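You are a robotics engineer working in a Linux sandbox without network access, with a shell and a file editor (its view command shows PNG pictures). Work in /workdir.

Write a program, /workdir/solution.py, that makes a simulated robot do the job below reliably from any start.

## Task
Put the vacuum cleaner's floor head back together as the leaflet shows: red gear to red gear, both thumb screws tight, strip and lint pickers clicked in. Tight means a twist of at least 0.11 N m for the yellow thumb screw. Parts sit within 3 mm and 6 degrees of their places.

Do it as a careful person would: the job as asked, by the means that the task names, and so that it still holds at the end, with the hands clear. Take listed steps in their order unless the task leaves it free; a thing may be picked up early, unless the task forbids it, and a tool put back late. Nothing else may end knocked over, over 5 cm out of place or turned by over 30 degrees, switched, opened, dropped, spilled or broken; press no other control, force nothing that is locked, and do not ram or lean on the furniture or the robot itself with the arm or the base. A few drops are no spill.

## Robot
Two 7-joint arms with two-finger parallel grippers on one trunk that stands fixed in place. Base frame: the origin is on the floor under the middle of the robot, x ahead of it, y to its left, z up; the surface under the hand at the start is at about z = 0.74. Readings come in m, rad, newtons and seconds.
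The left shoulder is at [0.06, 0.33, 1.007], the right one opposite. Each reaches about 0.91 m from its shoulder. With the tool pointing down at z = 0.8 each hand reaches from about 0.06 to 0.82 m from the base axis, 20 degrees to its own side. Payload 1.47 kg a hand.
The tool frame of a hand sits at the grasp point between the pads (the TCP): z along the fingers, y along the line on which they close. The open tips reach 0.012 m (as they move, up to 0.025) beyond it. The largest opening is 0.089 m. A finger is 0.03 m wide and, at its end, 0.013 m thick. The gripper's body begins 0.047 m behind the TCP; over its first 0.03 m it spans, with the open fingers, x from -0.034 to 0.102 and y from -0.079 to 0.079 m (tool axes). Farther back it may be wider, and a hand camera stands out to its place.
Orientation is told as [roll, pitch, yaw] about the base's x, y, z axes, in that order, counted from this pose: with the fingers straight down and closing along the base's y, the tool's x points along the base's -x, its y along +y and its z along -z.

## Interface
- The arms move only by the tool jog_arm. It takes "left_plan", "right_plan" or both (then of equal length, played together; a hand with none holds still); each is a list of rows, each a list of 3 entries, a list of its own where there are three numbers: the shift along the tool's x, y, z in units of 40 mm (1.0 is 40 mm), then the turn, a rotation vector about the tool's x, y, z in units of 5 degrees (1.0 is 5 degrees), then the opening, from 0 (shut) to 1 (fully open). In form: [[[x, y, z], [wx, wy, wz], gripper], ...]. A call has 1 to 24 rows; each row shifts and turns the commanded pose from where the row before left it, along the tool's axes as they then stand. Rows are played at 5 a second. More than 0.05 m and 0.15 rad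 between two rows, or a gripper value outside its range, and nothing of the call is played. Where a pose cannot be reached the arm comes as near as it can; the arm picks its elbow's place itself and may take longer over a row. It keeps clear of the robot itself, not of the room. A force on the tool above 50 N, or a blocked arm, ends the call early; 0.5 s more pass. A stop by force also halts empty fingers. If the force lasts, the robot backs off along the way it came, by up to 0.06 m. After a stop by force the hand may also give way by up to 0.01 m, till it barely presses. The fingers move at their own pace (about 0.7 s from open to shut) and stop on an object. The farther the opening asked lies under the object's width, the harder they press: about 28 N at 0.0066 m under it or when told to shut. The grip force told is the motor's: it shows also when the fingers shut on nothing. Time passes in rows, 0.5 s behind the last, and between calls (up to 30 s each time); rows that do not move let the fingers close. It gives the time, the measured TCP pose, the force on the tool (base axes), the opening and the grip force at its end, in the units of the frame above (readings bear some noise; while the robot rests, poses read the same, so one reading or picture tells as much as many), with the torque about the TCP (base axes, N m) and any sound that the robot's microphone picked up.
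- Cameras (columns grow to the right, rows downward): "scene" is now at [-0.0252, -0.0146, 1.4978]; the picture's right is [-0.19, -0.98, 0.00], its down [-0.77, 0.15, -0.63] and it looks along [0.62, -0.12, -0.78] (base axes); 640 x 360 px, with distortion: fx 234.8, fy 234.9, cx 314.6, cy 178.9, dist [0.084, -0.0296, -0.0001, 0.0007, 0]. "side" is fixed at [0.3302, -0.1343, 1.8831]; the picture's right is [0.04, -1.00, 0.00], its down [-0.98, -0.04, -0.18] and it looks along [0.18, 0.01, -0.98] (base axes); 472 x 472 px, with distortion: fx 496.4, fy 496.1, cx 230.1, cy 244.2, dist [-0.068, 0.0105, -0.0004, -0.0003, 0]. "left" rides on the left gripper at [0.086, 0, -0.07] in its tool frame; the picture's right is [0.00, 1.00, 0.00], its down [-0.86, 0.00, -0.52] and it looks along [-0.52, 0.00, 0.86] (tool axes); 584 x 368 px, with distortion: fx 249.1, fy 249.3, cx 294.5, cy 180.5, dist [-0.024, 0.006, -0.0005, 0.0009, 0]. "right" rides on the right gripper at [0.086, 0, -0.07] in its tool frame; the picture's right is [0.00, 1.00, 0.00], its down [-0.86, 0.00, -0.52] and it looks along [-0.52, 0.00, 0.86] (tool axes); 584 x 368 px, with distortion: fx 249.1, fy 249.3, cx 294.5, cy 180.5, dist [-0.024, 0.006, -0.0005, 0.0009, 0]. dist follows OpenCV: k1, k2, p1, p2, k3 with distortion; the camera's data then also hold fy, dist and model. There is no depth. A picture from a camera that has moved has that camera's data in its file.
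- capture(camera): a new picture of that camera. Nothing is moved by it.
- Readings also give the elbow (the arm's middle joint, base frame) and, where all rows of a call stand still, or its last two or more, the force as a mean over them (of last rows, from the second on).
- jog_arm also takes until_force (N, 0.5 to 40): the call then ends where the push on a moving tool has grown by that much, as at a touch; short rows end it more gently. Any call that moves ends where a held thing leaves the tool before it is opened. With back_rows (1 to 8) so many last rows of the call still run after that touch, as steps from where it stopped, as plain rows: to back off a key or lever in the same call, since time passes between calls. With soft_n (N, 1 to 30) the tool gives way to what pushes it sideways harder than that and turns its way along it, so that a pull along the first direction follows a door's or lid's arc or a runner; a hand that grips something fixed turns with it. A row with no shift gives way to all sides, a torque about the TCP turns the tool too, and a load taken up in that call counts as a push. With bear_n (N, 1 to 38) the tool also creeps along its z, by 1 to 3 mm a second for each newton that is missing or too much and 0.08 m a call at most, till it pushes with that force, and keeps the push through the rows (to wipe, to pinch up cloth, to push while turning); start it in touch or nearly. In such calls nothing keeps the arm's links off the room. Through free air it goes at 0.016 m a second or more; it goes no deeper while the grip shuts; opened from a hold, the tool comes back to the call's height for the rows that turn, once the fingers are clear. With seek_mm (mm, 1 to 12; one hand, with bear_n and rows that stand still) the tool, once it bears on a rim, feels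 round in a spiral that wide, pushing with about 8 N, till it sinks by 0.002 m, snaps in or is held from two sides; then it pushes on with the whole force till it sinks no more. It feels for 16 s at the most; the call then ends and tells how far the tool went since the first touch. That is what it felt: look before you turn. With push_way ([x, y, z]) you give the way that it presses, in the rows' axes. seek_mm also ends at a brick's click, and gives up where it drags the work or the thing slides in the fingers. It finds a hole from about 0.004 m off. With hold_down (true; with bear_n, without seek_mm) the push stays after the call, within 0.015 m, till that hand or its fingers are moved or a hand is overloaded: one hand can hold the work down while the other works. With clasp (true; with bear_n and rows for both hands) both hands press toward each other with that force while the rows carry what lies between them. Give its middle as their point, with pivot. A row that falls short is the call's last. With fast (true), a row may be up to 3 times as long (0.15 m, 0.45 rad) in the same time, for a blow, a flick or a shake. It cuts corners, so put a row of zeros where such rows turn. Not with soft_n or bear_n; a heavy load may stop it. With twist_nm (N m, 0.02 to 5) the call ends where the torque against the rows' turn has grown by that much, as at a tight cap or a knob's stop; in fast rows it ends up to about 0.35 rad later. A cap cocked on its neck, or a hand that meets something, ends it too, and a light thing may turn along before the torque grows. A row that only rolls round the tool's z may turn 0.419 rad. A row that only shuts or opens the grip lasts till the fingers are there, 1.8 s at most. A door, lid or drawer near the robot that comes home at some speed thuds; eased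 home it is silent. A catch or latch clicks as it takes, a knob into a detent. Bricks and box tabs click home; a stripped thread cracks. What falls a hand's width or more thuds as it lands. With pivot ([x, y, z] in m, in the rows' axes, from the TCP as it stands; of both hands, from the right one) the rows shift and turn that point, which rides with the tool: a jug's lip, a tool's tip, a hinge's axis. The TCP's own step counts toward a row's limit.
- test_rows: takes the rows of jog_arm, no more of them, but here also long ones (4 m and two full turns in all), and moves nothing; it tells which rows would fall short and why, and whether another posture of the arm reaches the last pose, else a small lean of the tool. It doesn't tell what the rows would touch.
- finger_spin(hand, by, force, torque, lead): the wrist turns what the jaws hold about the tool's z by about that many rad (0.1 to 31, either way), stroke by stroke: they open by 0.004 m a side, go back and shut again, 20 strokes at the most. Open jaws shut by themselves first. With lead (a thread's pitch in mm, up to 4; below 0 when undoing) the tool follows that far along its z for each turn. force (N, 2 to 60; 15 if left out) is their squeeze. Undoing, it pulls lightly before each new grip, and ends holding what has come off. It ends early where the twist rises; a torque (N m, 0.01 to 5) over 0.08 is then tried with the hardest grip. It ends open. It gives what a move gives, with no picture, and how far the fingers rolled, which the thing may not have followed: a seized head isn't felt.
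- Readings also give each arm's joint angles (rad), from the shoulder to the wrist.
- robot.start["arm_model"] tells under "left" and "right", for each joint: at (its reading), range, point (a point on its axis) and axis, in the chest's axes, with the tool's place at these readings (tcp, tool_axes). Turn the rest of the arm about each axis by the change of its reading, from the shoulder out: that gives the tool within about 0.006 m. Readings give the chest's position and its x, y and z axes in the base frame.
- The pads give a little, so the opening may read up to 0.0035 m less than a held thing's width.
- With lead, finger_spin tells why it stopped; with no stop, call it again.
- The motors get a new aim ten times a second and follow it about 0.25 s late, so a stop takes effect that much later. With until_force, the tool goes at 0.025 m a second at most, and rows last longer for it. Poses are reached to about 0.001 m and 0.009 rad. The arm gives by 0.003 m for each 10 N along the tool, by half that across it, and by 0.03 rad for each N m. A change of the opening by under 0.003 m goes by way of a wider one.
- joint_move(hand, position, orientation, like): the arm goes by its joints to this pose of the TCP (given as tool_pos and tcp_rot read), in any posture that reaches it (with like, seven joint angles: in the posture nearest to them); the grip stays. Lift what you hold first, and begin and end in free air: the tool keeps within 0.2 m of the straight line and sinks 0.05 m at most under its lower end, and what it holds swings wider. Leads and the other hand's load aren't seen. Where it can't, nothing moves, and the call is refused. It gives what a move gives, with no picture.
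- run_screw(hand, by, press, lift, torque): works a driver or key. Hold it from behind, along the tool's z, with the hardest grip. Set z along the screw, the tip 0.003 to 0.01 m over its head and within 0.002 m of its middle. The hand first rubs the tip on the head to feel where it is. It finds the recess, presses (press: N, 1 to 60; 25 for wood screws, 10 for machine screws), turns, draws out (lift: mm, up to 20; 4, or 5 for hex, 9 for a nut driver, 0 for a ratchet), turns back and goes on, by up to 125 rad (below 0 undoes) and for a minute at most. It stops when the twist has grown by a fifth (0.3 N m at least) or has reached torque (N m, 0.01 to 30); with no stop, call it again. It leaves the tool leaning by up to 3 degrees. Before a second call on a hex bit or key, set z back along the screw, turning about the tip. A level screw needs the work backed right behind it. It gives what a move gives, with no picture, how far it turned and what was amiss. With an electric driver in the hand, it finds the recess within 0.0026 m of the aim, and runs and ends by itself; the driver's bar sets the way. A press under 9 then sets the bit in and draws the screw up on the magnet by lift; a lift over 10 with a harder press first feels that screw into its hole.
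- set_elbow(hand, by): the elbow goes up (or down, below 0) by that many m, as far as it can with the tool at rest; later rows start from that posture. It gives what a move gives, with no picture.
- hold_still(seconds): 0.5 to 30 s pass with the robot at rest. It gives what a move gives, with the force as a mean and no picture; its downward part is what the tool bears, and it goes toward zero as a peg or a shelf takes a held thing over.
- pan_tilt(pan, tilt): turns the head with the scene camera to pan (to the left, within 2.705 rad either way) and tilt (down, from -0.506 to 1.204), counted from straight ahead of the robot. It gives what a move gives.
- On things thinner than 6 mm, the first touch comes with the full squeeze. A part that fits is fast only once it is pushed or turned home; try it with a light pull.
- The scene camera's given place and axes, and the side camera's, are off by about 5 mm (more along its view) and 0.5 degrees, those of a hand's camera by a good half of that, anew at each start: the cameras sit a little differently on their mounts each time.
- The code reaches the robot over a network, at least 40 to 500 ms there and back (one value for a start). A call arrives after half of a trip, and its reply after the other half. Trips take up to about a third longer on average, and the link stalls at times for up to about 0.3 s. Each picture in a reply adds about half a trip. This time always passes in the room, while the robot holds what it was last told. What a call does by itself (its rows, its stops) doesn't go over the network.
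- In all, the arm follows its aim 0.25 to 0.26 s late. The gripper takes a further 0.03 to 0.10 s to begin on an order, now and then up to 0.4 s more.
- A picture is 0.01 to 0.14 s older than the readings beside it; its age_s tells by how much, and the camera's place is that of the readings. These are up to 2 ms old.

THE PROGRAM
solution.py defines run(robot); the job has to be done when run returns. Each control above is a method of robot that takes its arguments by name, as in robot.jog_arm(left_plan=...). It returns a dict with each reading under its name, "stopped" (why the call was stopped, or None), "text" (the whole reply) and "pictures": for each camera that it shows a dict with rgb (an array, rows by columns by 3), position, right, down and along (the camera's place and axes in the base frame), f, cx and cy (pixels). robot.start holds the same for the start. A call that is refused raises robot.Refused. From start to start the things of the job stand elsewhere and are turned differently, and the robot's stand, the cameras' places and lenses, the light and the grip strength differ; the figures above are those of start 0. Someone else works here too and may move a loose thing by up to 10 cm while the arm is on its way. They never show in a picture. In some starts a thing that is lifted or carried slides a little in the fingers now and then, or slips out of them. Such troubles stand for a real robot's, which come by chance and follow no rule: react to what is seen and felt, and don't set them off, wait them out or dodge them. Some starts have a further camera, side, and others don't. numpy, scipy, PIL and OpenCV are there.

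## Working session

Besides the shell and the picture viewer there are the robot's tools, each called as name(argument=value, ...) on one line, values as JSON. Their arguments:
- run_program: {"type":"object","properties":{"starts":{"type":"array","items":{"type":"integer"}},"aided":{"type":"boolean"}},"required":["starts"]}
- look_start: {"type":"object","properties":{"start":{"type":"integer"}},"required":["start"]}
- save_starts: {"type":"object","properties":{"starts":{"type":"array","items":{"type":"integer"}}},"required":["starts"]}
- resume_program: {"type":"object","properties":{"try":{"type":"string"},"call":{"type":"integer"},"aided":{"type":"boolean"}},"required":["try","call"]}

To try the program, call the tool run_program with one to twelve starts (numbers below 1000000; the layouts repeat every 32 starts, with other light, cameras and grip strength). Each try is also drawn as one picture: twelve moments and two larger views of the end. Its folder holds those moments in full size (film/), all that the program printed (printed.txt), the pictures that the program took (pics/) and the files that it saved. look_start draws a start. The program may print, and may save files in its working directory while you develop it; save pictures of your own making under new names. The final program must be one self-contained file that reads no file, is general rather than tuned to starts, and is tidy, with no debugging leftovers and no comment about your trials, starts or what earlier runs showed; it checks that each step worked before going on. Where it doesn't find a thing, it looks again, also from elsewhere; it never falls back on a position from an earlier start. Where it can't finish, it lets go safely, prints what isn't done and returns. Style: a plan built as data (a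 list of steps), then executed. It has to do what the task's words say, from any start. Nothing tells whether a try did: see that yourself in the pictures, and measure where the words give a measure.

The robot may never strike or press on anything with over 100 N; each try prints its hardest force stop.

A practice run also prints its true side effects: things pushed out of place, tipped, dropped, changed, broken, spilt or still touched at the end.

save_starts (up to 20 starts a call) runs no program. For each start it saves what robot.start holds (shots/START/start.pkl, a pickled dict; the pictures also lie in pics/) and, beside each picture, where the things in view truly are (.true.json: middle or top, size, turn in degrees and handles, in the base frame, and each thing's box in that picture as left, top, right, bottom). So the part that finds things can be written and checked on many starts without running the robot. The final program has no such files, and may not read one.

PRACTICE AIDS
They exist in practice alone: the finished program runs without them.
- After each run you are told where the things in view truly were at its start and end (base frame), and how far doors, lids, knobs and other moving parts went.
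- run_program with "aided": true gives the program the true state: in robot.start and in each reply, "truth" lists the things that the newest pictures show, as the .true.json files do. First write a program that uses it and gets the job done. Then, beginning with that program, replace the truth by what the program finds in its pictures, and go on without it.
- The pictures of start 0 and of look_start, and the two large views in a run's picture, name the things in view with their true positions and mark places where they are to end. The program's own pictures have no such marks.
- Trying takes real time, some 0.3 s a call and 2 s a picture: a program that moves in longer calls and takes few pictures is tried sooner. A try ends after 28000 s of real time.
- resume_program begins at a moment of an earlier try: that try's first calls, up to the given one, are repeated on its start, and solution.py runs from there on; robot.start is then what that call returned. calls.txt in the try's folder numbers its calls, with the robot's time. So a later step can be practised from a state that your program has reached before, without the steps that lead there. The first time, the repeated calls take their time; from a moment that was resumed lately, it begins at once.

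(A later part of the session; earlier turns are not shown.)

```bash
cd /workdir && ls && wc -l src/*.py && cat mk.sh
```

```text
exp
mk.sh
pics
runs
shots
solution.py
src
start0
tools
view
   224 src/a_geom.py
   171 src/b_view.py
   119 src/c_parts.py
   233 src/d_arm.py
   114 src/e_fit.py
   172 src/f_find.py
   137 src/f_finf.py
   139 src/g_plan.py
   372 src/h_bench.py
   482 src/i_work.py
    61 src/z_run.py
  2224 total
#!/bin/bash
# mk.sh [final] [extra.py]
cd /workdir
if [ "$1" = final ]; then cat src/[a-z]_*.py | grep -v '#dev$' > solution.py
else cat src/[a-z]_*.py exp/dev.py $1 > solution.py; fi
(cd /tmp; python3 -c "exec(open('/workdir/solution.py').read())"); date
```

```bash
cd /workdir && cat src/a_geom.py src/b_view.py src/c_parts.py
```

```text
"""Puts the vacuum cleaner's floor head together, in the order of its leaflet."""
import functools
import itertools
from collections import namedtuple

import cv2
import numpy as np
from scipy.ndimage import grey_dilation
from scipy.optimize import least_squares
from scipy.spatial import cKDTree
from scipy.spatial.transform import Rotation

MM = 1e-3
UP = np.array([0.0, 0.0, 1.0])


# ------------------------------------------------------------------ poses (4 x 4 matrices)

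def pose(position=(0, 0, 0), turn=(0, 0, 0)):
    """A pose from a position (m) and a rotation vector (rad)."""
    out = np.eye(4)
    out[:3, :3] = Rotation.from_rotvec(turn).as_matrix()
    out[:3, 3] = position
    return out


def shift(x=0.0, y=0.0, z=0.0):
    """A shift in millimetres."""
    return pose(np.array([x, y, z], float) * MM)


def turn(x=0.0, y=0.0, z=0.0):
    """A turn given as a rotation vector in degrees."""
    return pose(turn=np.radians([x, y, z]))


def inverse(T):
    return np.linalg.inv(T)


def apply(T, points):
    return points @ T[:3, :3].T + T[:3, 3]


def moved(T, by):
    """The pose shifted in the base frame (m)."""
    return pose(by) @ T


def raised(T, millimetres):
    return moved(T, UP * millimetres * MM)


def turn_of(T):
    return Rotation.from_matrix(T[:3, :3]).as_rotvec()


def yaw_of(T):
    return np.degrees(np.arctan2(T[1, 0], T[0, 0]))


def wrap(degrees, period=360.0):
    return (degrees + period / 2) % period - period / 2


def gap(A, B):
    """Distance (mm) and angle (degrees) between two poses."""
    return (np.linalg.norm(A[:3, 3] - B[:3, 3]) / MM,
            np.degrees(np.linalg.norm(turn_of(inverse(A) @ B))))


def agree(A, B, millimetres, degrees):
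    distance, angle = gap(A, B)
    return distance < millimetres and angle < degrees


# ------------------------------------------------------------------ shapes

Solid = namedtuple('Solid', 'low high axis edges filled')


def box(x, y, z, edges=True):
    """A box between the given bounds (mm); without edges it only hides and obstructs."""
    bounds = np.sort(np.array([x, y, z], float), axis=1) * MM
    return Solid(bounds[:, 0], bounds[:, 1], None, edges, True)


def rod(axis, centre, radius, span, edges=True, filled=True):
    """A cylinder along a frame axis; centre holds the other two coordinates (mm)."""
    bounds = [(c - radius, c + radius) for c in centre]
    bounds.insert(axis, span)
    return box(*bounds, edges)._replace(axis=axis, filled=filled)


def ring(axis, centre, radius, level):
    """The rim of a round hole."""
    return rod(axis, centre, radius, (level, level), filled=False)


def tray(x, y, z, wall):
    """Four walls round the opening |x| by |y|."""
    return [box((x[0] - wall, x[1] + wall), (y[0] - wall, y[0]), z),
            box((x[0] - wall, x[1] + wall), (y[1], y[1] + wall), z),
            box((x[0] - wall, x[0]), y, z), box((x[1], x[1] + wall), y, z)]


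def fork(x, y, half, slot, z, seat):
    """An upright with a notch in its top."""
    return [box(x, (y - half, y + half), (z[0], seat)),
            box(x, (y - half, y - slot), (seat, z[1])), box(x, (y + slot, y + half), (seat, z[1]))]


def crosses(points, eye, middle, half, axis=None):
    """Which of the lines from the points to the eye pass through a box, or a cylinder within it."""
    start, way = ((points - middle) / half).T.copy(), ((eye - points) / half).T.copy() + 1e-12
    t1, t2 = (-1 - start) / way, (1 - start) / way
    enter, leave = np.minimum(t1, t2).max(axis=0), np.maximum(t1, t2).min(axis=0)
    if axis is not None:
        s, w = np.delete(start, axis, axis=0), np.delete(way, axis, axis=0)
        a, b = (w * w).sum(axis=0), (s * w).sum(axis=0)
        root = np.sqrt(np.maximum(b * b - a * ((s * s).sum(axis=0) - 1), 0))
        enter, leave = np.maximum(enter, (-b - root) / a), np.minimum(leave, (-b + root) / a)
    return (leave > np.maximum(enter, 0)) & (enter < 1)


class Shape:
    """A union of boxes and cylinders with points sampled along its edges."""

    def __init__(self, solids, pitch=2.0):
        self.solids = solids
        self.pitch = pitch * MM
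        self.middle = np.array([(s.low + s.high) / 2 for s in solids])
        self.half = np.array([(s.high - s.low) / 2 for s in solids])
        self.low = (self.middle - self.half).min(axis=0)
        self.high = (self.middle + self.half).max(axis=0)
        self.centre = (self.low + self.high) / 2
        self.index, self.unit, self.tangent = self._sample_edges()
        self.points = self.middle[self.index] + self.unit * self.half[self.index]

    def _spread(self, length):
        count = max(1, int(round(length / self.pitch)))
        return (np.arange(count) + 0.5) / count * 2 - 1

    def _sample_edges(self):
        rows = [np.zeros((0, 7))]
        for i, solid in enumerate(self.solids):
            if not solid.edges:
                continue
            for axis in range(3) if solid.axis is None else [solid.axis]:
                a, b = (axis + 1) % 3, (axis + 2) % 3
                for side_a, side_b in itertools.product((-1, 1), repeat=2):
                    if solid.axis is None:
                        along = self._spread(2 * self.half[i, axis])
                        unit = np.zeros((len(along), 3))
                        unit[:, axis], unit[:, a], unit[:, b] = along, side_a, side_b
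                        tangent, first, second = (np.eye(3)[[k] * len(along)] for k in (axis, a, b))
                    elif solid.filled or side_a > 0:
                        angle = (self._spread(np.pi * self.half[i, a]) + side_b) * np.pi / 2
                        first = np.zeros((len(angle), 3))
                        first[:, a], first[:, b] = np.cos(angle), np.sin(angle)
                        second = np.eye(3)[[axis] * len(angle)]
                        unit, tangent = first + side_a * second, np.cross(second, first)
                    else:
                        continue
                    points = self.middle[i] + unit * self.half[i]
                    q = [self.holds(points + 2e-5 * (m * first + n * second))
                         for m, n in ((1, 1), (1, -1), (-1, -1), (-1, 1))]
                    sharp = (np.sum(q, axis=0) % 2 == 1) | (not solid.filled)
                    rows.append(np.c_[np.full(len(unit), i), unit, tangent][sharp])
        rows = np.vstack(rows)
        return rows[:, 0].astype(int), rows[:, 1:4], rows[:, 4:]

    def holds(self, points, margin=0.0):
        """Which of the points lie within the shape grown by the margin."""
        inside = np.zeros(len(points), bool)
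        for solid, middle, half in zip(self.solids, self.middle, self.half):
            if solid.filled:
                unit = (points - middle) / np.maximum(half + margin, 1e-9)
                within = (np.abs(unit) <= 1).all(axis=1)
                if solid.axis is not None:
                    within &= (np.delete(unit, solid.axis, axis=1) ** 2).sum(axis=1) <= 1
                inside |= within
        return inside

    def lowest(self, where):
        """The height of the shape's lowest point in this pose."""
        return apply(where, self.points)[:, 2].min()

    def hides(self, points, eye, margin=-3e-5):
        """Which of the points the shape, grown by the margin, hides from the eye."""
        hidden = np.zeros(len(points), bool)
        rest = np.flatnonzero(crosses(points, eye, self.centre, (self.high - self.low) / 2 + margin))
        for solid, middle, half in zip(self.solids, self.middle, self.half):
            if solid.filled and len(rest):
                met = crosses(points[rest], eye, middle, half + margin, solid.axis)
                hidden[rest[met]] = True
                rest = rest[~met]
        return hidden

    def samples(self, eye):
        """Solid numbers, unit coordinates and tangents of edges and of outlines of cylinders."""
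        index, unit, tangent = [self.index], [self.unit], [self.tangent]
        for i, solid in enumerate(self.solids):
            if solid.axis is None or not (solid.edges and solid.filled):
                continue
            axis = np.eye(3)[solid.axis]
            toward = (eye - self.middle[i]) * (1 - axis)
            ratio = self.half[i, solid.axis - 1] / max(np.linalg.norm(toward), 1e-9)
            if ratio < 0.9:
                toward /= np.linalg.norm(toward)
                along = self._spread(2 * self.half[i, solid.axis])[:, None] * axis
                for side in (-1, 1):
                    unit.append(along + ratio * toward
                                + side * np.sqrt(1 - ratio ** 2) * np.cross(axis, toward))
                    index.append(np.full(len(along), i))
                    tangent.append(np.tile(axis, (len(along), 1)))
        return np.concatenate(index), np.vstack(unit), np.vstack(tangent)

    def edges(self, eye):
        """Points and tangents of the edges that show from the eye."""
        index, unit, tangent = self.samples(eye)
        points = self.middle[index] + unit * self.half[index]
        seen = ~self.hides(points, eye)
        return points[seen], tangent[seen]


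# ------------------------------------------------------------------ the hand

FULL_OPENING = 89.0
TOOL_DOWN = turn(y=180)
CAMERA = shift(86.35, 0, -70.05) @ turn(y=-31.22) @ turn(z=90)


def tip_reach(opening):
    """How far (mm) the finger tips stand beyond the TCP at this opening (mm)."""
    return float(np.sqrt(55.0 ** 2 - (opening / 2 - 9.0) ** 2) - 30.0)


@functools.lru_cache(maxsize=None)
def hand_shape(opening):
    """Fingers, their links, the gripper's body, its camera and the wrist, in the tool frame."""
    tip, inner = tip_reach(opening), opening / 2
    solids = [box((-36, 36), (-50, 50), (-260, -47)), box((36, 104), (-26, 26), (-130, -47))]
    for side in (-1, 1):
        solids += [box((-15, 15), (side * inner, side * (inner + 13)), (tip - 40, tip)),
                   box((-18, 18), (side * inner, side * (inner + 35)), (-70, tip - 36))]
    return Shape(solids, 4.0)


@functools.lru_cache(maxsize=None)
def hand_in_view(opening):
    """The part of the hand that its own camera sees."""
    solids = hand_shape(opening).solids
    return Shape([solid._replace(edges=False) for solid in solids[:1] + solids[2:]])


# ------------------------------------------------------------------ pictures

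TONES = np.array([[0.25, 0.5, 0.25], [1, 0, -1], [-0.5, 1, -0.5]], np.float32)   # bright, warm, green
COLOURS = {   # bounds of the three tones, as logarithms of their ratios to the table's wood
    'wood': ((-9, 9), (-0.12, 0.2), (-0.04, 0.04)),
    'blue': ((-9, 9), (-9, -0.44), (-0.15, 0.1)),
    'grey': ((-0.65, 9), (-0.42, -0.18), (-0.09, -0.016)),
    'mint': ((-0.65, 9), (-0.42, -0.15), (-0.016, 0.06)),
    'white': ((-0.5, 9), (-0.26, -0.09), (-0.06, 0.0)),
    'dark': ((-9, -0.5), (-0.5, -0.05), (-0.12, 0.08)),
    'ink': ((-9, -0.6), (-9, 9), (-9, 9)),
    'blank': ((-0.55, 9), (-9, 9), (-9, 9)),
    'red': ((-9, 9), (0.1, 9), (-9, -0.15)),
    'yellow': ((-9, 9), (0.3, 9), (0.08, 9))}
COLOUR_BLUR = np.array([0.2, 0.06, 0.015], np.float32)


class Lens:
    """What is learnt about one camera: how it sits on its mount and how it renders the wood."""

    def __init__(self):
        self.mount = np.eye(4)
        self.wood = np.zeros(3, np.float32)

    def learn_wood(self, views, table):
        grid = np.mgrid[0.4:0.8:0.01, -0.6:0.4:0.01, table:table + 1].reshape(3, -1).T
        tones = np.vstack([view.read(view.tones, view.project(grid[view.clear(grid)])) for view in views])
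        self.wood = np.percentile(tones, 70, axis=0)
        for _ in range(5):
            self.wood = np.median(tones[np.abs(tones - self.wood)[:, 1] < 0.12], axis=0)


class View:
    """A picture from a hand's camera, with the camera's model."""

    def __init__(self, picture, lens, tool, opening):
        self.rgb = np.asarray(picture['rgb'])
        self.focal = np.array([picture['f'], picture.get('fy', picture['f'])], float)
        self.centre = np.array([picture['cx'], picture['cy']], float)
        self.dist = np.array(picture.get('dist', np.zeros(5)), float)
        self.lens, self.tool, self.hand = lens, tool, hand_in_view(min(round(opening), FULL_OPENING))
        light = cv2.GaussianBlur(self.rgb.astype(np.float32), (0, 0), 0.6) + 12.0
        self.levels, self.tones = light @ TONES.T, np.log(light) @ TONES.T
        self.tones[..., 0] -= np.percentile(self.tones[::4, ::4, 0], 75)
        self.shares, self.past_hand = {}, None

    @property
    def camera(self):
        return self.tool @ CAMERA @ self.lens.mount

    def share(self, colour):
        """An image that is 1 where the picture has this colour and 0 where it has not."""
        if colour not in self.shares:
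            low, high = np.array(COLOURS[colour], np.float32).T + self.lens.wood
            within = np.minimum(self.tones - low, high - self.tones) / COLOUR_BLUR
            self.shares[colour] = np.clip(within.min(axis=2) + 0.5, 0, 1).astype(np.float32)
        return self.shares[colour]

    def pixels(self, points):
        """Pixels of points given in the camera's frame."""
        depth = np.maximum(points[..., 2], 1e-3)
        x, y = np.clip(points[..., 0] / depth, -2, 2), np.clip(points[..., 1] / depth, -2, 2)
        k1, k2, p1, p2, k3 = self.dist
        r = x * x + y * y
        bounded = np.minimum(r, 2.5)
        radial = 1 + bounded * (k1 + bounded * (k2 + bounded * k3))
        return np.stack([x * radial + 2 * p1 * x * y + p2 * (r + 2 * x * x),
                         y * radial + 2 * p2 * x * y + p1 * (r + 2 * y * y)], -1) * self.focal + self.centre

    def project(self, points):
        return self.pixels(apply(inverse(self.camera), points))

    def on_plane(self, pixels, height):
        """Where the rays through these pixels meet the level plane at this height."""
        matrix = np.array([[self.focal[0], 0, self.centre[0]], [0, self.focal[1], self.centre[1]], [0, 0, 1]])
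        flat = cv2.undistortPoints(np.asarray(pixels, float).reshape(-1, 1, 2), matrix, self.dist)[:, 0]
        camera = self.camera
        rays = np.c_[flat, np.ones(len(flat))] @ camera[:3, :3].T
        return camera[:3, 3] + rays * ((height - camera[2, 3]) / np.minimum(rays[:, 2:], -1e-3))

    def within(self, pixels, border=3):
        rows, columns = self.rgb.shape[:2]
        return ((pixels >= border) & (pixels < (columns - 1 - border, rows - 1 - border))).all(axis=-1)

    def clear(self, points, others=()):
        """Which points are in the picture and hidden by neither the hand nor the other things."""
        eye = self.camera[:3, 3]
        free = self.within(self.project(points))
        for shape, where in [(self.hand, self.tool), *others]:
            back = inverse(where)
            free[free] = ~shape.hides(apply(back, points[free]), apply(back, eye), 0.8 * MM)
        return free

    def open_to(self, height, others=()):
        """An image, a quarter as wide, that is 1 where nothing hides the plane at this height."""
        if others or self.past_hand is None:
            rows, columns = self.rgb.shape[:2]
            coarse = np.mgrid[0:rows:4, 0:columns:4][::-1].transpose(1, 2, 0)
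            clear = self.clear(self.on_plane(coarse, height), others).reshape(coarse.shape[:2])
            clear = cv2.erode(clear.astype(np.float32), np.ones((3, 3)))
            if others:
                return clear
            self.past_hand = clear
        return self.past_hand

    def read(self, image, pixels):
        """The image's values at these pixels, between pixels too."""
        flat = pixels.reshape(-1, 2).astype(np.float32)
        padded = np.resize(flat, (len(flat) // 512 + 1, 512, 2)) if len(flat) else np.zeros((1, 1, 2), np.float32)
        values = cv2.remap(image, padded, None, cv2.INTER_CUBIC, borderMode=cv2.BORDER_REPLICATE)
        return values.reshape((-1,) + image.shape[2:])[:len(flat)].reshape(pixels.shape[:-1] + image.shape[2:])

    def edges(self, shape, where, others=()):
        """Visible edge points of a shape (in its own frame), their pixels and their normals."""
        points, tangents = shape.edges(apply(inverse(where), self.camera[:3, 3]))
        free = self.clear(apply(where, points), others)
        points, tangents = points[free], tangents[free]
        pixels = self.project(apply(where, points))
        along = self.project(apply(where, points + 1e-4 * tangents)) - pixels
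        along /= np.maximum(np.linalg.norm(along, axis=1, keepdims=True), 1e-9)
        return points, pixels, np.c_[-along[:, 1], along[:, 0]]

    def steps(self, pixels, normals, reach):
        """Offsets along the normals and the strength of each step in tone or hue that lies there."""
        offsets = np.arange(-np.ceil(reach) - 1.5, np.ceil(reach) + 1.6, 0.5)
        line = pixels[:, None] + offsets[:, None] * normals[:, None]
        along = np.c_[normals[:, 1], -normals[:, 0]][:, None]
        profile = sum(self.read(self.levels, line + k * along) for k in (-1, 0, 1)) / 3
        slope = np.linalg.norm((profile[:, 2:] - profile[:, :-2]) * (1.0, 1.5, 1.5), axis=2)
        before, middle, after = slope[:, :-2], slope[:, 1:-1], slope[:, 2:]
        bend = np.minimum(before - 2 * middle + after, -1e-9)
        return (offsets[2:-2] + np.clip(0.25 * (before - after) / bend, -0.25, 0.25),
                middle * (middle >= before) * (middle > after) / profile[:, 2:-2, 0])

    def nearest_steps(self, pixels, normals, reach):
        """Offset and strength of the best step along each normal."""
        offsets, strength = self.steps(pixels, normals, reach)
        best = np.arange(len(pixels)), (np.sqrt(strength) * np.exp(-(offsets / reach) ** 2)).argmax(axis=1)
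        return offsets[best], strength[best]


# ------------------------------------------------------------------ the things (mm, own frames)

SIDES = (-1, 1)
SOCKET, FORKS, BOSS, POCKET = (117.0, -36.5), (55.0, 41.45), (111.0, 41.45), (21.4, 41.45)
RIM, FLOOR, DECK, CHANNEL = 34.0, 4.5, 10.0, 2.4


def wheel_forks(x, y, z, seat):
    return [solid for s in SIDES for solid in fork((x + s * 8.7, x + s * 13.6), y, 7.9, 3.65, z, seat)]


def housing_shape():
    solids = [box((-135, 135), (-70.1, 70.1), (0, FLOOR)), *tray((-131.75, 131.75), (-66.85, 66.85), (FLOOR, RIM), 3.25),
              box((-131.75, 89.8), (-2.45, 0.45), (FLOOR, RIM)), rod(0, (-10, 21), 10, (94, 104)),
              box((92, 126), (5, 26), (FLOOR, 28), False), rod(1, (0, 18), 16, (70.1, 130)),
              box((-133, 133), (-74, -70.1), (4, 20), False)]
    for s in SIDES:
        x, y = s * SOCKET[0], SOCKET[1]
        solids += tray((x - 7.4, x + 7.4), (y - 12.4, y + 12.4), (FLOOR, 15.7), 2.95)
        solids += [rod(2, (s * BOSS[0], BOSS[1]), 8.1, (FLOOR, RIM)), ring(2, (s * BOSS[0], BOSS[1]), 3.0, RIM)]
        solids += wheel_forks(s * FORKS[0], FORKS[1], (FLOOR, RIM), 27.2)
    return Shape(solids, 3.0)


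def plate_shape():
    z = (7.2, DECK)
    solids = [box((-135, 135), y, z) for y in ((-70.3, -58.4), (-14.6, 19.6), (63.35, 70.3))]
    solids += [box(x, (-58.4, -14.6), z) for x in ((-135, -105.3), (107.3, 135))]
    solids += [box(x, (19.6, 63.35), z) for x in ((-135, -65), (-45.1, 45.1), (65, 135))]
    solids += tray((-100.6, 100.6), (CHANNEL - 2.7, CHANNEL + 2.7), (DECK, 17.7), 3.0)
    for s in SIDES:
        x, y = s * POCKET[0], POCKET[1]
        solids += tray((x - 17.7, x + 17.7), (y - 6.75, y + 6.75), (DECK, 13), 1.4)
        solids += [ring(2, (s * BOSS[0], BOSS[1]), 3.7, DECK), box((s * 135, s * 138.4), (-24, 24), (0, DECK))]
        solids += [box((s * 86, s * 116), (t * 70.3, t * 73.2), (0, 8.5)) for t in SIDES]
    return Shape(solids, 3.0)


def stand_shape():
    solids = [box((-139.5, 139.5), (-44.5, 44.5), (0, 5))]
    for s in SIDES:
        solids += fork((s * 111, s * 119), 22.2, 9, 4.6, (5, 33), 26)
        solids += [box((s * 62, s * 78), (-29.6 + t * 2.6, -29.6 + t * 5.6), (5, 11.5), False) for t in SIDES]
    return Shape(solids, 3.0)


def holder_shape():
    solids = [box((-69.5, 69.5), (-51.6, 51.6), (0, 4.7))]
    for s in SIDES:
        solids += [rod(2, (s * 35, -33.7), 7.9, (4.7, 21)), ring(2, (s * 35, -33.7), 3.3, 21)]
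        solids += wheel_forks(s * 35, 24, (4.7, 31), 25)
    return Shape(solids, 2.5)


def leaflet_shape():
    drawn = [((-201, 201), (10, 186)), ((-201, 0), (10, 98)), ((0, 100), (98, 186)), ((100, 201), (98, 186)),
             ((-201, -100), (98, 186)), ((56, 148), (14, 63)), ((66, 138), (17, 32))]
    return Shape([box((-211, 211), (2.5, 300), (-0.2, 0)), box((-210, 210), (3, 299), (-3, -0.2), False),
                  box((-210, 210), (90, 299), (-170, -3), False),
                  *(box(x, y, (0.1, 0.1))._replace(filled=False) for x, y in drawn)], 8.0)


Kind = namedtuple('Kind', 'name count shape paint alike rests')
HALF_TURN = (np.eye(4), turn(z=180))
ROLLED = tuple(turn(x=angle) for angle in range(0, 360, 10))
ANY_YAW = tuple(turn(z=angle) for angle in range(0, 360, 15))
UPRIGHT = np.eye(4)


def patch(x, y, z):
    """All points (m) with these coordinates (mm)."""
    return np.array(list(itertools.product(x, y, z)), float) * MM


HOUSING = Kind('housing', 1, housing_shape(),
               [('blue', patch((-120, -60, 0, 60), (-60, -30, 20, 60), [14])), ('dark', patch([0], (90, 115), [18]))],
               [UPRIGHT], [UPRIGHT])
STAND = Kind('roller stand', 1, stand_shape(),
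             [('mint', patch((-130, -60, 0, 60, 130), (-40, -10), [4]))], [UPRIGHT], [UPRIGHT])
HOLDER = Kind('wheel holder', 1, holder_shape(),
              [('mint', patch((-60, 0, 60), (-42, 0, 42), [4]))], [UPRIGHT], [UPRIGHT])
LEAFLET = Kind('leaflet', 1, leaflet_shape(),
               [('ink', np.vstack([patch((75, 100, 125), [25], [0]), patch([101], [74], [0]),
                                   np.array([(-135, 54, 0), (-110, 45, 0), (-85, 36, 0), (-86, 85, 0)]) * MM])),
                ('blank', np.vstack([patch((-172, -30, 42, 162), (25, 65), [0]), patch((75, 125), [76], [0]),
                                     np.array([(-140, 22, 0), (-110, 14, 0), (-58, 85, 0)]) * MM]))],
               [UPRIGHT], [turn(x=62)])
BLOCK = Kind('bearing block', 2, Shape(fork((-6.9, 6.9), 0, 11.85, 4.65, (0.3, 29.7), 19.9), 1.0),
             [('white', np.vstack([patch((-3, 3), (-8.2, 8.2), (0.3, 29.7)), patch((-6.9, 6.9), (-8, 0, 8), (4, 14)),
                                  patch([0], (-11.85, 11.85), (5, 15, 25))]))], HALF_TURN, [UPRIGHT])
ROLLER = Kind('brush roller', 1,
              Shape([rod(0, (0, 0), 14.7, (-103.9, 92.5)), rod(0, (0, 0), 14.8, (94, 103.9)),
                     rod(0, (0, 0), 4.8, (-108.9, 108.9)), rod(0, (0, 0), 3.9, (-121.8, -108.9)),
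                     rod(0, (0, 0), 3.0, (108.9, 121.8))], 2.0),
              [('dark', patch(range(-90, 80, 20), [0], [0])), ('red', patch([99], (-10, 0, 10), (0, 10)))],
              ROLLED, [UPRIGHT])
WHEEL = Kind('wheel', 2,
             Shape([rod(0, (0, 0), 19.9, (-5.1, 5.1)), rod(0, (0, 0), 10.9, (-7.05, 7.05)),
                    rod(0, (0, 0), 2.9, (-13.2, 13.2))], 1.5),
             [('grey', patch([0], (-12, 0, 12), [15]))], [a @ b for a in HALF_TURN for b in ROLLED], [UPRIGHT])
PLATE = Kind('sole plate', 1, plate_shape(),
             [('grey', patch((-122, -85, 85, 122), (-64, 16, 62), [9]))], [UPRIGHT], [UPRIGHT])
SCREW = Kind('thumb screw', 2, Shape([rod(2, (0, 0), 11.2, (14, 23.8)), rod(2, (0, 0), 2.8, (0.4, 14))], 1.0),
             [('yellow', patch((-5, 5), (-5, 5), [21]))], ANY_YAW, [UPRIGHT])
STRIP = Kind('rubber strip', 1, Shape([box((-99.8, 99.8), (-1.95, 1.95), (0, 17.6))], 2.0),
             [('dark', patch(range(-90, 91, 20), [0], [13]))],
             [a @ b for a in HALF_TURN for b in (UPRIGHT, shift(z=17.6) @ turn(x=180))], [UPRIGHT])
PICKER = Kind('lint picker', 2,
              Shape([box((-16.8, 16.8), (-5.75, 5.75), (0.4, 10)), box((-16.2, 16.2), (-5, 5), (10, 14))], 1.0),
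              [('red', patch((-11, 0, 11), [0], (5, 9)))], HALF_TURN, [UPRIGHT])

PARTS = {kind.name: kind for kind in (BLOCK, ROLLER, WHEEL, PLATE, SCREW, STRIP, PICKER)}
NESTS = {   # places on the stands that are made for a kind of part
    ROLLER.name: (STAND, [shift(0, 22.2, 30) @ half for half in HALF_TURN]),
    STRIP.name: (STAND, [shift(0, -29.6, 5)]),
    WHEEL.name: (HOLDER, [shift(s * 35, 24, 28) for s in SIDES]),
    SCREW.name: (HOLDER, [shift(s * 35, -33.7, 6) for s in SIDES])}
```

```bash
cd /workdir && cat src/d_arm.py src/e_fit.py
```

```text
# ------------------------------------------------------------------ moving an arm

class Trouble(Exception):
    """A step went otherwise than planned."""


class Stuck(Exception):
    """There is no use in trying again."""


def attempt(action, *arguments):
    """Whether the action went through without trouble."""
    try:
        action(*arguments)
        return True
    except Trouble as trouble:
        print(f'  {trouble}')
        return False


WRIST_BEHIND, WRIST_ASIDE, ARM_LENGTH = 0.247, 0.076, 0.640
GIVE = np.array([0.15, 0.15, 0.3]) * MM   # how far the arm yields to a newton, along the tool's axes


def tool_pose(position, yaw=0.0, pitch=0.0, roll=0.0):
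    """A tool pose; with no pitch and roll the fingers point down."""
    return pose(position) @ turn(z=yaw) @ turn(x=roll, y=pitch) @ TOOL_DOWN


def yaw_and_lean(T):
    """Splits a tool's orientation into its yaw and a lean about a level axis (degrees)."""
    x, y, z, w = Rotation.from_matrix((T @ TOOL_DOWN)[:3, :3]).as_quat()
    yaw = wrap(np.degrees(2 * np.arctan2(z, w)))
    return yaw, np.degrees(turn_of(turn(z=-yaw) @ T @ TOOL_DOWN))[:2]


def backed(T, millimetres):
    """The tool pose drawn back along its fingers."""
    return T @ shift(z=-millimetres)


class Arm:
    """One arm with its gripper and camera."""

    def __init__(self, robot, side):
        self.robot, self.side = robot, side
        self.reply = robot.start
        self.shoulder = (np.array(robot.start['chest position']) + np.array(robot.start['chest axes']).T
                         @ robot.start['arm_model'][side]['point'][0])
        self.aim, self.doubt = self.pose, 1.0
        self.lens = Lens()
        self.asked = min(self.opening, FULL_OPENING)
        self.load = None
        self.heard = ''
        self.shunned = []   # poses that proved out of reach or obstructed

    # -- readings

    def reading(self, name):
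        return self.reply[f'{self.side}_{name}']

    @property
    def pose(self):
        return (pose(self.reading('tool_pos'), Rotation.from_euler('xyz', self.reading('tcp_rot')).as_rotvec())
                @ TOOL_DOWN)

    @property
    def opening(self):
        return self.reading('grip_width') / MM

    @property
    def joints(self):
        return np.degrees(self.reading('joint angles'))

    @property
    def force(self):
        return np.array(self.reply.get(f'{self.side}_mean force', self.reading('force')))

    def carried(self, opening=0.0):
        """The hand, opened at least so far, and its load, each with its pose in the tool frame."""
        hand = hand_shape(round(max(self.opening, opening))), np.eye(4)
        return [hand] + ([(self.load.kind.shape, self.load.held)] if self.load else [])

    def hiding(self):
        """The load, if there is one, as a thing that hides others."""
        return [(self.load.kind.shape, self.pose @ self.load.held)] if self.load else []

    def call(self, name, **arguments):
        self.reply = getattr(self.robot, name)(**arguments)
        self.heard += ' '.join(line for line in self.reply['text'].splitlines() if line.startswith('heard'))
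        return self.reply

    def resync(self):
        """After a call that ended by itself, the aim is known only from the readings."""
        here = self.pose
        self.aim, self.doubt = here @ pose(-GIVE * (self.force @ here[:3, :3])), 1.0

    def look(self):
        """A picture from the hand's camera at rest."""
        self.play([self.aim] * 2)
        picture = self.robot.capture(camera=self.side)['pictures'][self.side]
        return View(picture, self.lens, self.pose, self.opening + (3 if self.load else 0))

    # -- reach

    def overreach(self, T):
        """By how much (m) the wrist would be too far from the shoulder."""
        flange = T[:3, 3] - WRIST_BEHIND * T[:3, 2] - self.shoulder
        axial = flange @ T[:3, 2]
        return np.hypot(axial, np.linalg.norm(flange - axial * T[:3, 2]) - WRIST_ASIDE) - ARM_LENGTH

    def drawn_in(self, T):
        """The pose, drawn level toward the shoulder as far as the reach demands."""
        inward = (self.shoulder - T[:3, 3]) * (1, 1, 0)
        for _ in range(4):
            T = moved(T, inward / np.linalg.norm(inward) * max(self.overreach(T), 0))
        return T

    def wrist_spins(self, goal):
        """The two changes of yaw that lead to the goal, each with its bother, the lesser first."""
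        change = wrap(yaw_and_lean(goal)[0] - yaw_and_lean(self.aim)[0])
        here, there = (np.degrees(np.arctan2(*(T[:3, 3] - self.shoulder)[1::-1])) for T in (self.aim, goal))
        model = self.robot.start['arm_model'][self.side]
        sense = np.sign(np.dot(model['axis'][6], model['tool_axes'][2]))
        low, high = np.degrees(model['range'][6])
        joint = self.joints[6] - (low + high) / 2

        def bother(spin):
            spare = (high - low) / 2 - abs(joint - sense * (spin - there + here))
            return abs(spin) + 15 * max(25 - spare, 0)

        return sorted((bother(spin), spin) for spin in (change, change - np.copysign(360, change)))

    # -- rows

    @staticmethod
    def line(start, goal, step=40.0, spin=None):
        """Poses along the straight way, about step (mm) apart; spin is the change of yaw."""
        (yaw, lean), (last_yaw, last_lean) = yaw_and_lean(start), yaw_and_lean(goal)
        spin = wrap(last_yaw - yaw) if spin is None else spin
        count = int(np.ceil(max(gap(start, goal)[0] / step,
                                np.hypot(spin, np.linalg.norm(last_lean - lean)) / 8.0) - 1e-6))
        return [tool_pose(start[:3, 3] + t * (goal[:3, 3] - start[:3, 3]), yaw + t * spin,
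                          *(lean + t * (last_lean - lean))[::-1]) for t in np.arange(1, count + 1) / count]

    def _rows(self, aims):
        steps = [inverse(a) @ b for a, b in zip([self.aim] + aims, aims)]
        return [[(s[:3, 3] / 0.04).tolist(), (np.degrees(turn_of(s)) / 5).tolist(), self.asked / FULL_OPENING]
                for s in steps]

    def play(self, aims, **options):
        """Plays the aims as rows. Returns why it was stopped, or None."""
        aims = [T for a, b in zip([self.aim] + aims, aims) for T in self.line(a, b, 48.0)[:-1] + [b]]
        for first in range(0, len(aims), 24):
            chunk = aims[first:first + 24]
            moving = gap(self.aim, chunk[-1])[0] > 1.0
            reply = self.call('jog_arm', **{f'{self.side}_plan': self._rows(chunk)}, **options)
            self.aim = chunk[-1]
            distance, angle = gap(self.aim, self.pose)
            if reply['stopped'] or 'bear_n' in options or 'soft_n' in options or distance > 8 or angle > 2:
                self.resync()
            elif moving:
                self._learn_aim(distance)
            if reply['stopped']:
                return reply['stopped']
        return None

    def _learn_aim(self, distance):
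        if (distance < 2.5 or self.doubt > 0.3) and np.linalg.norm(self.force) < 2.5:
            gain = self.doubt / (self.doubt + 0.5)
            error = inverse(self.aim) @ self.pose
            self.aim = self.aim @ pose(gain * error[:3, 3], gain * turn_of(error))
            self.doubt = self.doubt * (1 - gain) + 0.01

    def move(self, goal, step=40.0, **options):
        """Goes straight to the goal. Returns why it was stopped, or None."""
        return self.play(self.line(self.aim, goal, step), **options)

    def can_follow(self, aims):
        aims = aims[::-1][::(len(aims) - 1) // 24 + 1][::-1]
        try:
            return 'would fall short' not in self.robot.test_rows(**{f'{self.side}_plan': self._rows(aims)})['text']
        except self.robot.Refused:
            return False

    def raise_elbow(self):
        """Left to itself, the upper arm would wind up till a joint is at its end."""
        if abs(self.joints[2]) > 20:
            self.call('set_elbow', hand=self.side, by=0.3)
            self.resync()

    def swing(self, goal, joints):
        """Goes by the joints to a goal in free air, in the posture nearest to these angles (degrees)."""
        try:
            self.call('joint_move', hand=self.side, position=goal[:3, 3].tolist(), like=np.radians(joints).tolist(),
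                      orientation=Rotation.from_matrix((goal @ TOOL_DOWN)[:3, :3]).as_euler('xyz').tolist())
        except self.robot.Refused as refusal:
            raise Trouble(f'the {self.side} arm cannot unwind: {refusal}')
        self.resync()

    def settle(self, goal, within=0.3, tries=3):
        """Corrects the tool's place until its reading is level with the goal within so many mm."""
        self.move(goal, 10.0)
        for _ in range(tries):
            error = goal[:3, 3] - self.pose[:3, 3]
            if np.linalg.norm(error[:2]) < within * MM and abs(error[2]) < 2 * within * MM + 0.3 * MM:
                break
            self.play([moved(self.aim, 0.7 * error)])
            note('      settle', _f(error * 1e3), _f((goal[:3, 3] - self.pose[:3, 3]) * 1e3))  #dev

    def bear(self, force, seconds=1.0, **options):
        """Pushes straight down with this force (N)."""
        self.play([self.aim] * round(5 * seconds), bear_n=force, push_way=(-self.aim[2, :3]).tolist(), **options)

    def ease(self):
        """Pushes only lightly, so that nothing is pulled out again."""
        excess = max(1 - 3.0 / max(np.linalg.norm(self.force), 1e-6), 0)
        self.move(moved(self.aim, excess * (self.pose[:3, 3] - self.aim[:3, 3])))

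    def grip(self, opening):
        """Sets the fingers to this opening (mm) and waits for them."""
        self.asked = float(np.clip(opening, 0, FULL_OPENING))
        self.play([self.aim])
        return self.opening


def viewpoint(target, distance, yaw=0.0, slant=31.2):
    """The tool pose whose camera looks at the target from this far, slanting from the vertical."""
    camera = tool_pose((0, 0, 0), yaw, 31.2 - slant) @ CAMERA
    camera[:3, 3] = target - distance * camera[:3, 2]
    return camera @ inverse(CAMERA)


# ------------------------------------------------------------------ fitting shapes to pictures

Fit = namedtuple('Fit', 'pose score')
FINE = (2.5, 1.8, 1.4, 1.2)
ON_TABLE = (8, 8, 0, 0, 0, 5)
LOCK_REACH = 24


def nudge(x):
    """The pose of six numbers: millimetres and degrees."""
    return shift(*x[:3]) @ turn(*x[3:6])


def solve_edges(sightings, spread, reaches, start=0.0):
    """Finds the numbers x that lay the edges of sightings(x) on the steps in the pictures.

    sightings(x) lists (view, shape, pose, other things); spread is how far each number may be
    from zero. Returns x and the share of the edges that the pictures bear out.
    """
    spread = np.array(spread, float)
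    free, x, score = np.flatnonzero(spread), np.zeros(len(spread)) + start, 0.0
    for reach in reaches:
        found = []
        for view, shape, where, others in sightings(x):
            points, pixels, normals = view.edges(shape, where, others)
            offset, strength = view.nearest_steps(pixels, normals, reach)
            found.append((points, pixels + offset[:, None] * normals, normals, strength))
        strength = np.concatenate([f[3] for f in found])
        if len(strength) < 12:
            return x, 0.0

        def misfit(numbers):
            return np.concatenate([((view.project(apply(where, points)) - steps) * normals).sum(axis=1)
                                   for (view, _, where, _), (points, steps, normals, _)
                                   in zip(sightings(numbers), found)])

        base = misfit(x)
        slopes = np.array([(misfit(x + 0.01 * np.eye(len(x))[k]) - base) / 0.01 for k in free]).T
        trust, hold = np.clip((strength - 0.015) / 0.08, 0, 1), 1.0 / spread[free] ** 2
        change = np.zeros(len(free))
        for _ in range(8):
            weight = trust / (1 + ((base + slopes @ change) / max(0.3, reach / 5)) ** 2)
            change = np.linalg.solve(slopes.T @ (slopes * weight[:, None]) + np.diag(hold),
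                                     -slopes.T @ (weight * base) - hold * x[free])
        x[free] += change
        score = float(np.mean(np.clip((strength - 0.02) / 0.1, 0, 1) * np.exp(-((base + slopes @ change) / 0.9) ** 2)))
    sightings(x)
    return x, score


def lock_on(views, shape, placed, spread, others):
    """Searches a grid within the spread for the x at which placed(x) suits the pictures best."""
    free = np.argsort(spread)[-3:]
    free = free[np.array(spread)[free] > 0]
    slopes, support = [], []
    for view in views:
        points, pixels, normals = view.edges(shape, placed(np.zeros(6)), others)
        points, pixels, normals = (a[::len(points) * len(views) // 450 + 1] for a in (points, pixels, normals))
        slopes.append(np.array([((view.project(apply(placed(0.01 * np.eye(6)[k]), points)) - pixels)
                                 * normals).sum(axis=1) / 0.01 for k in free]).T)
        strength = np.clip((view.steps(pixels, normals, LOCK_REACH)[1] - 0.02) / 0.1, 0, 1)
        support.append(grey_dilation(strength, structure=[[-0.6, -0.25, -0.05, 0, -0.05, -0.25, -0.6]]))
    slopes, support = np.vstack(slopes), np.pad(np.vstack(support), ((0, 0), (1, 1)))
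    x, reach = np.zeros(6), np.array(spread, float)[free]
    if len(slopes) >= 12:
        counts = np.clip(reach * np.percentile(np.abs(slopes), 90, axis=0) / 1.2, 1, 11).astype(int)
        grid = np.array(list(itertools.product(*(np.linspace(-1, 1, 2 * n + 1) for n in counts))))
        offsets = (grid * reach @ slopes.T).astype(np.float32)
        columns = np.clip(2 * offsets + support.shape[1] / 2, 0, support.shape[1] - 1).astype(np.int16)
        merit = support[np.arange(len(slopes)), columns].mean(axis=1) - 0.01 * (grid ** 2).sum(axis=1)
        x[free] = grid[merit.argmax()] * reach
    return x


def fit(views, shape, guess, spread=ON_TABLE, others=(), frame=None):
    """Refines a thing's pose; the spread counts in the frame (level, at the thing, if not given)."""
    frame = pose(guess[:3, 3]) if frame is None else frame
    inner = inverse(frame) @ guess

    def placed(x):
        return frame @ nudge(x) @ inner

    start = lock_on(views, shape, placed, spread, others)
    x, score = solve_edges(lambda n: [(view, shape, placed(n), others) for view in views], spread, FINE, start)
    return Fit(placed(x), score)


def fit_mount(views, shape, guess, spread):
    """Learns how the views' camera sits on its mount from one thing; spread is that of its pose."""
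    lens = views[0].lens
    lens.mount = np.eye(4)
    spread = np.array(tuple(spread) + (3, 3, 3, 0.5, 0.5, 0.5))
    seen = []
    for view in views:
        rough = fit([view], shape, guess, (10, 10, 0, 0, 0, 3)).pose
        single = fit([view], shape, rough, (4, 4, 5, 1, 1, 1))
        points = view.edges(shape, single.pose)[0][::10]
        if single.score > 0.5:
            seen.append((view, points, view.project(apply(single.pose, points))))

    def sightings(x):
        lens.mount = nudge(x[6:])
        return [(view, shape, guess @ nudge(x[:6]), ()) for view in views]

    def misfit(shares):
        where = sightings(shares * spread)[0][2]
        return np.concatenate([(view.project(apply(where, points)) - pixels).ravel()
                               for view, points, pixels in seen] + [shares])

    start = least_squares(misfit, np.zeros(12), loss='soft_l1').x * spread
    x, score = solve_edges(sightings, spread, FINE, start)
    return Fit(guess @ nudge(x[:6]), score)
```

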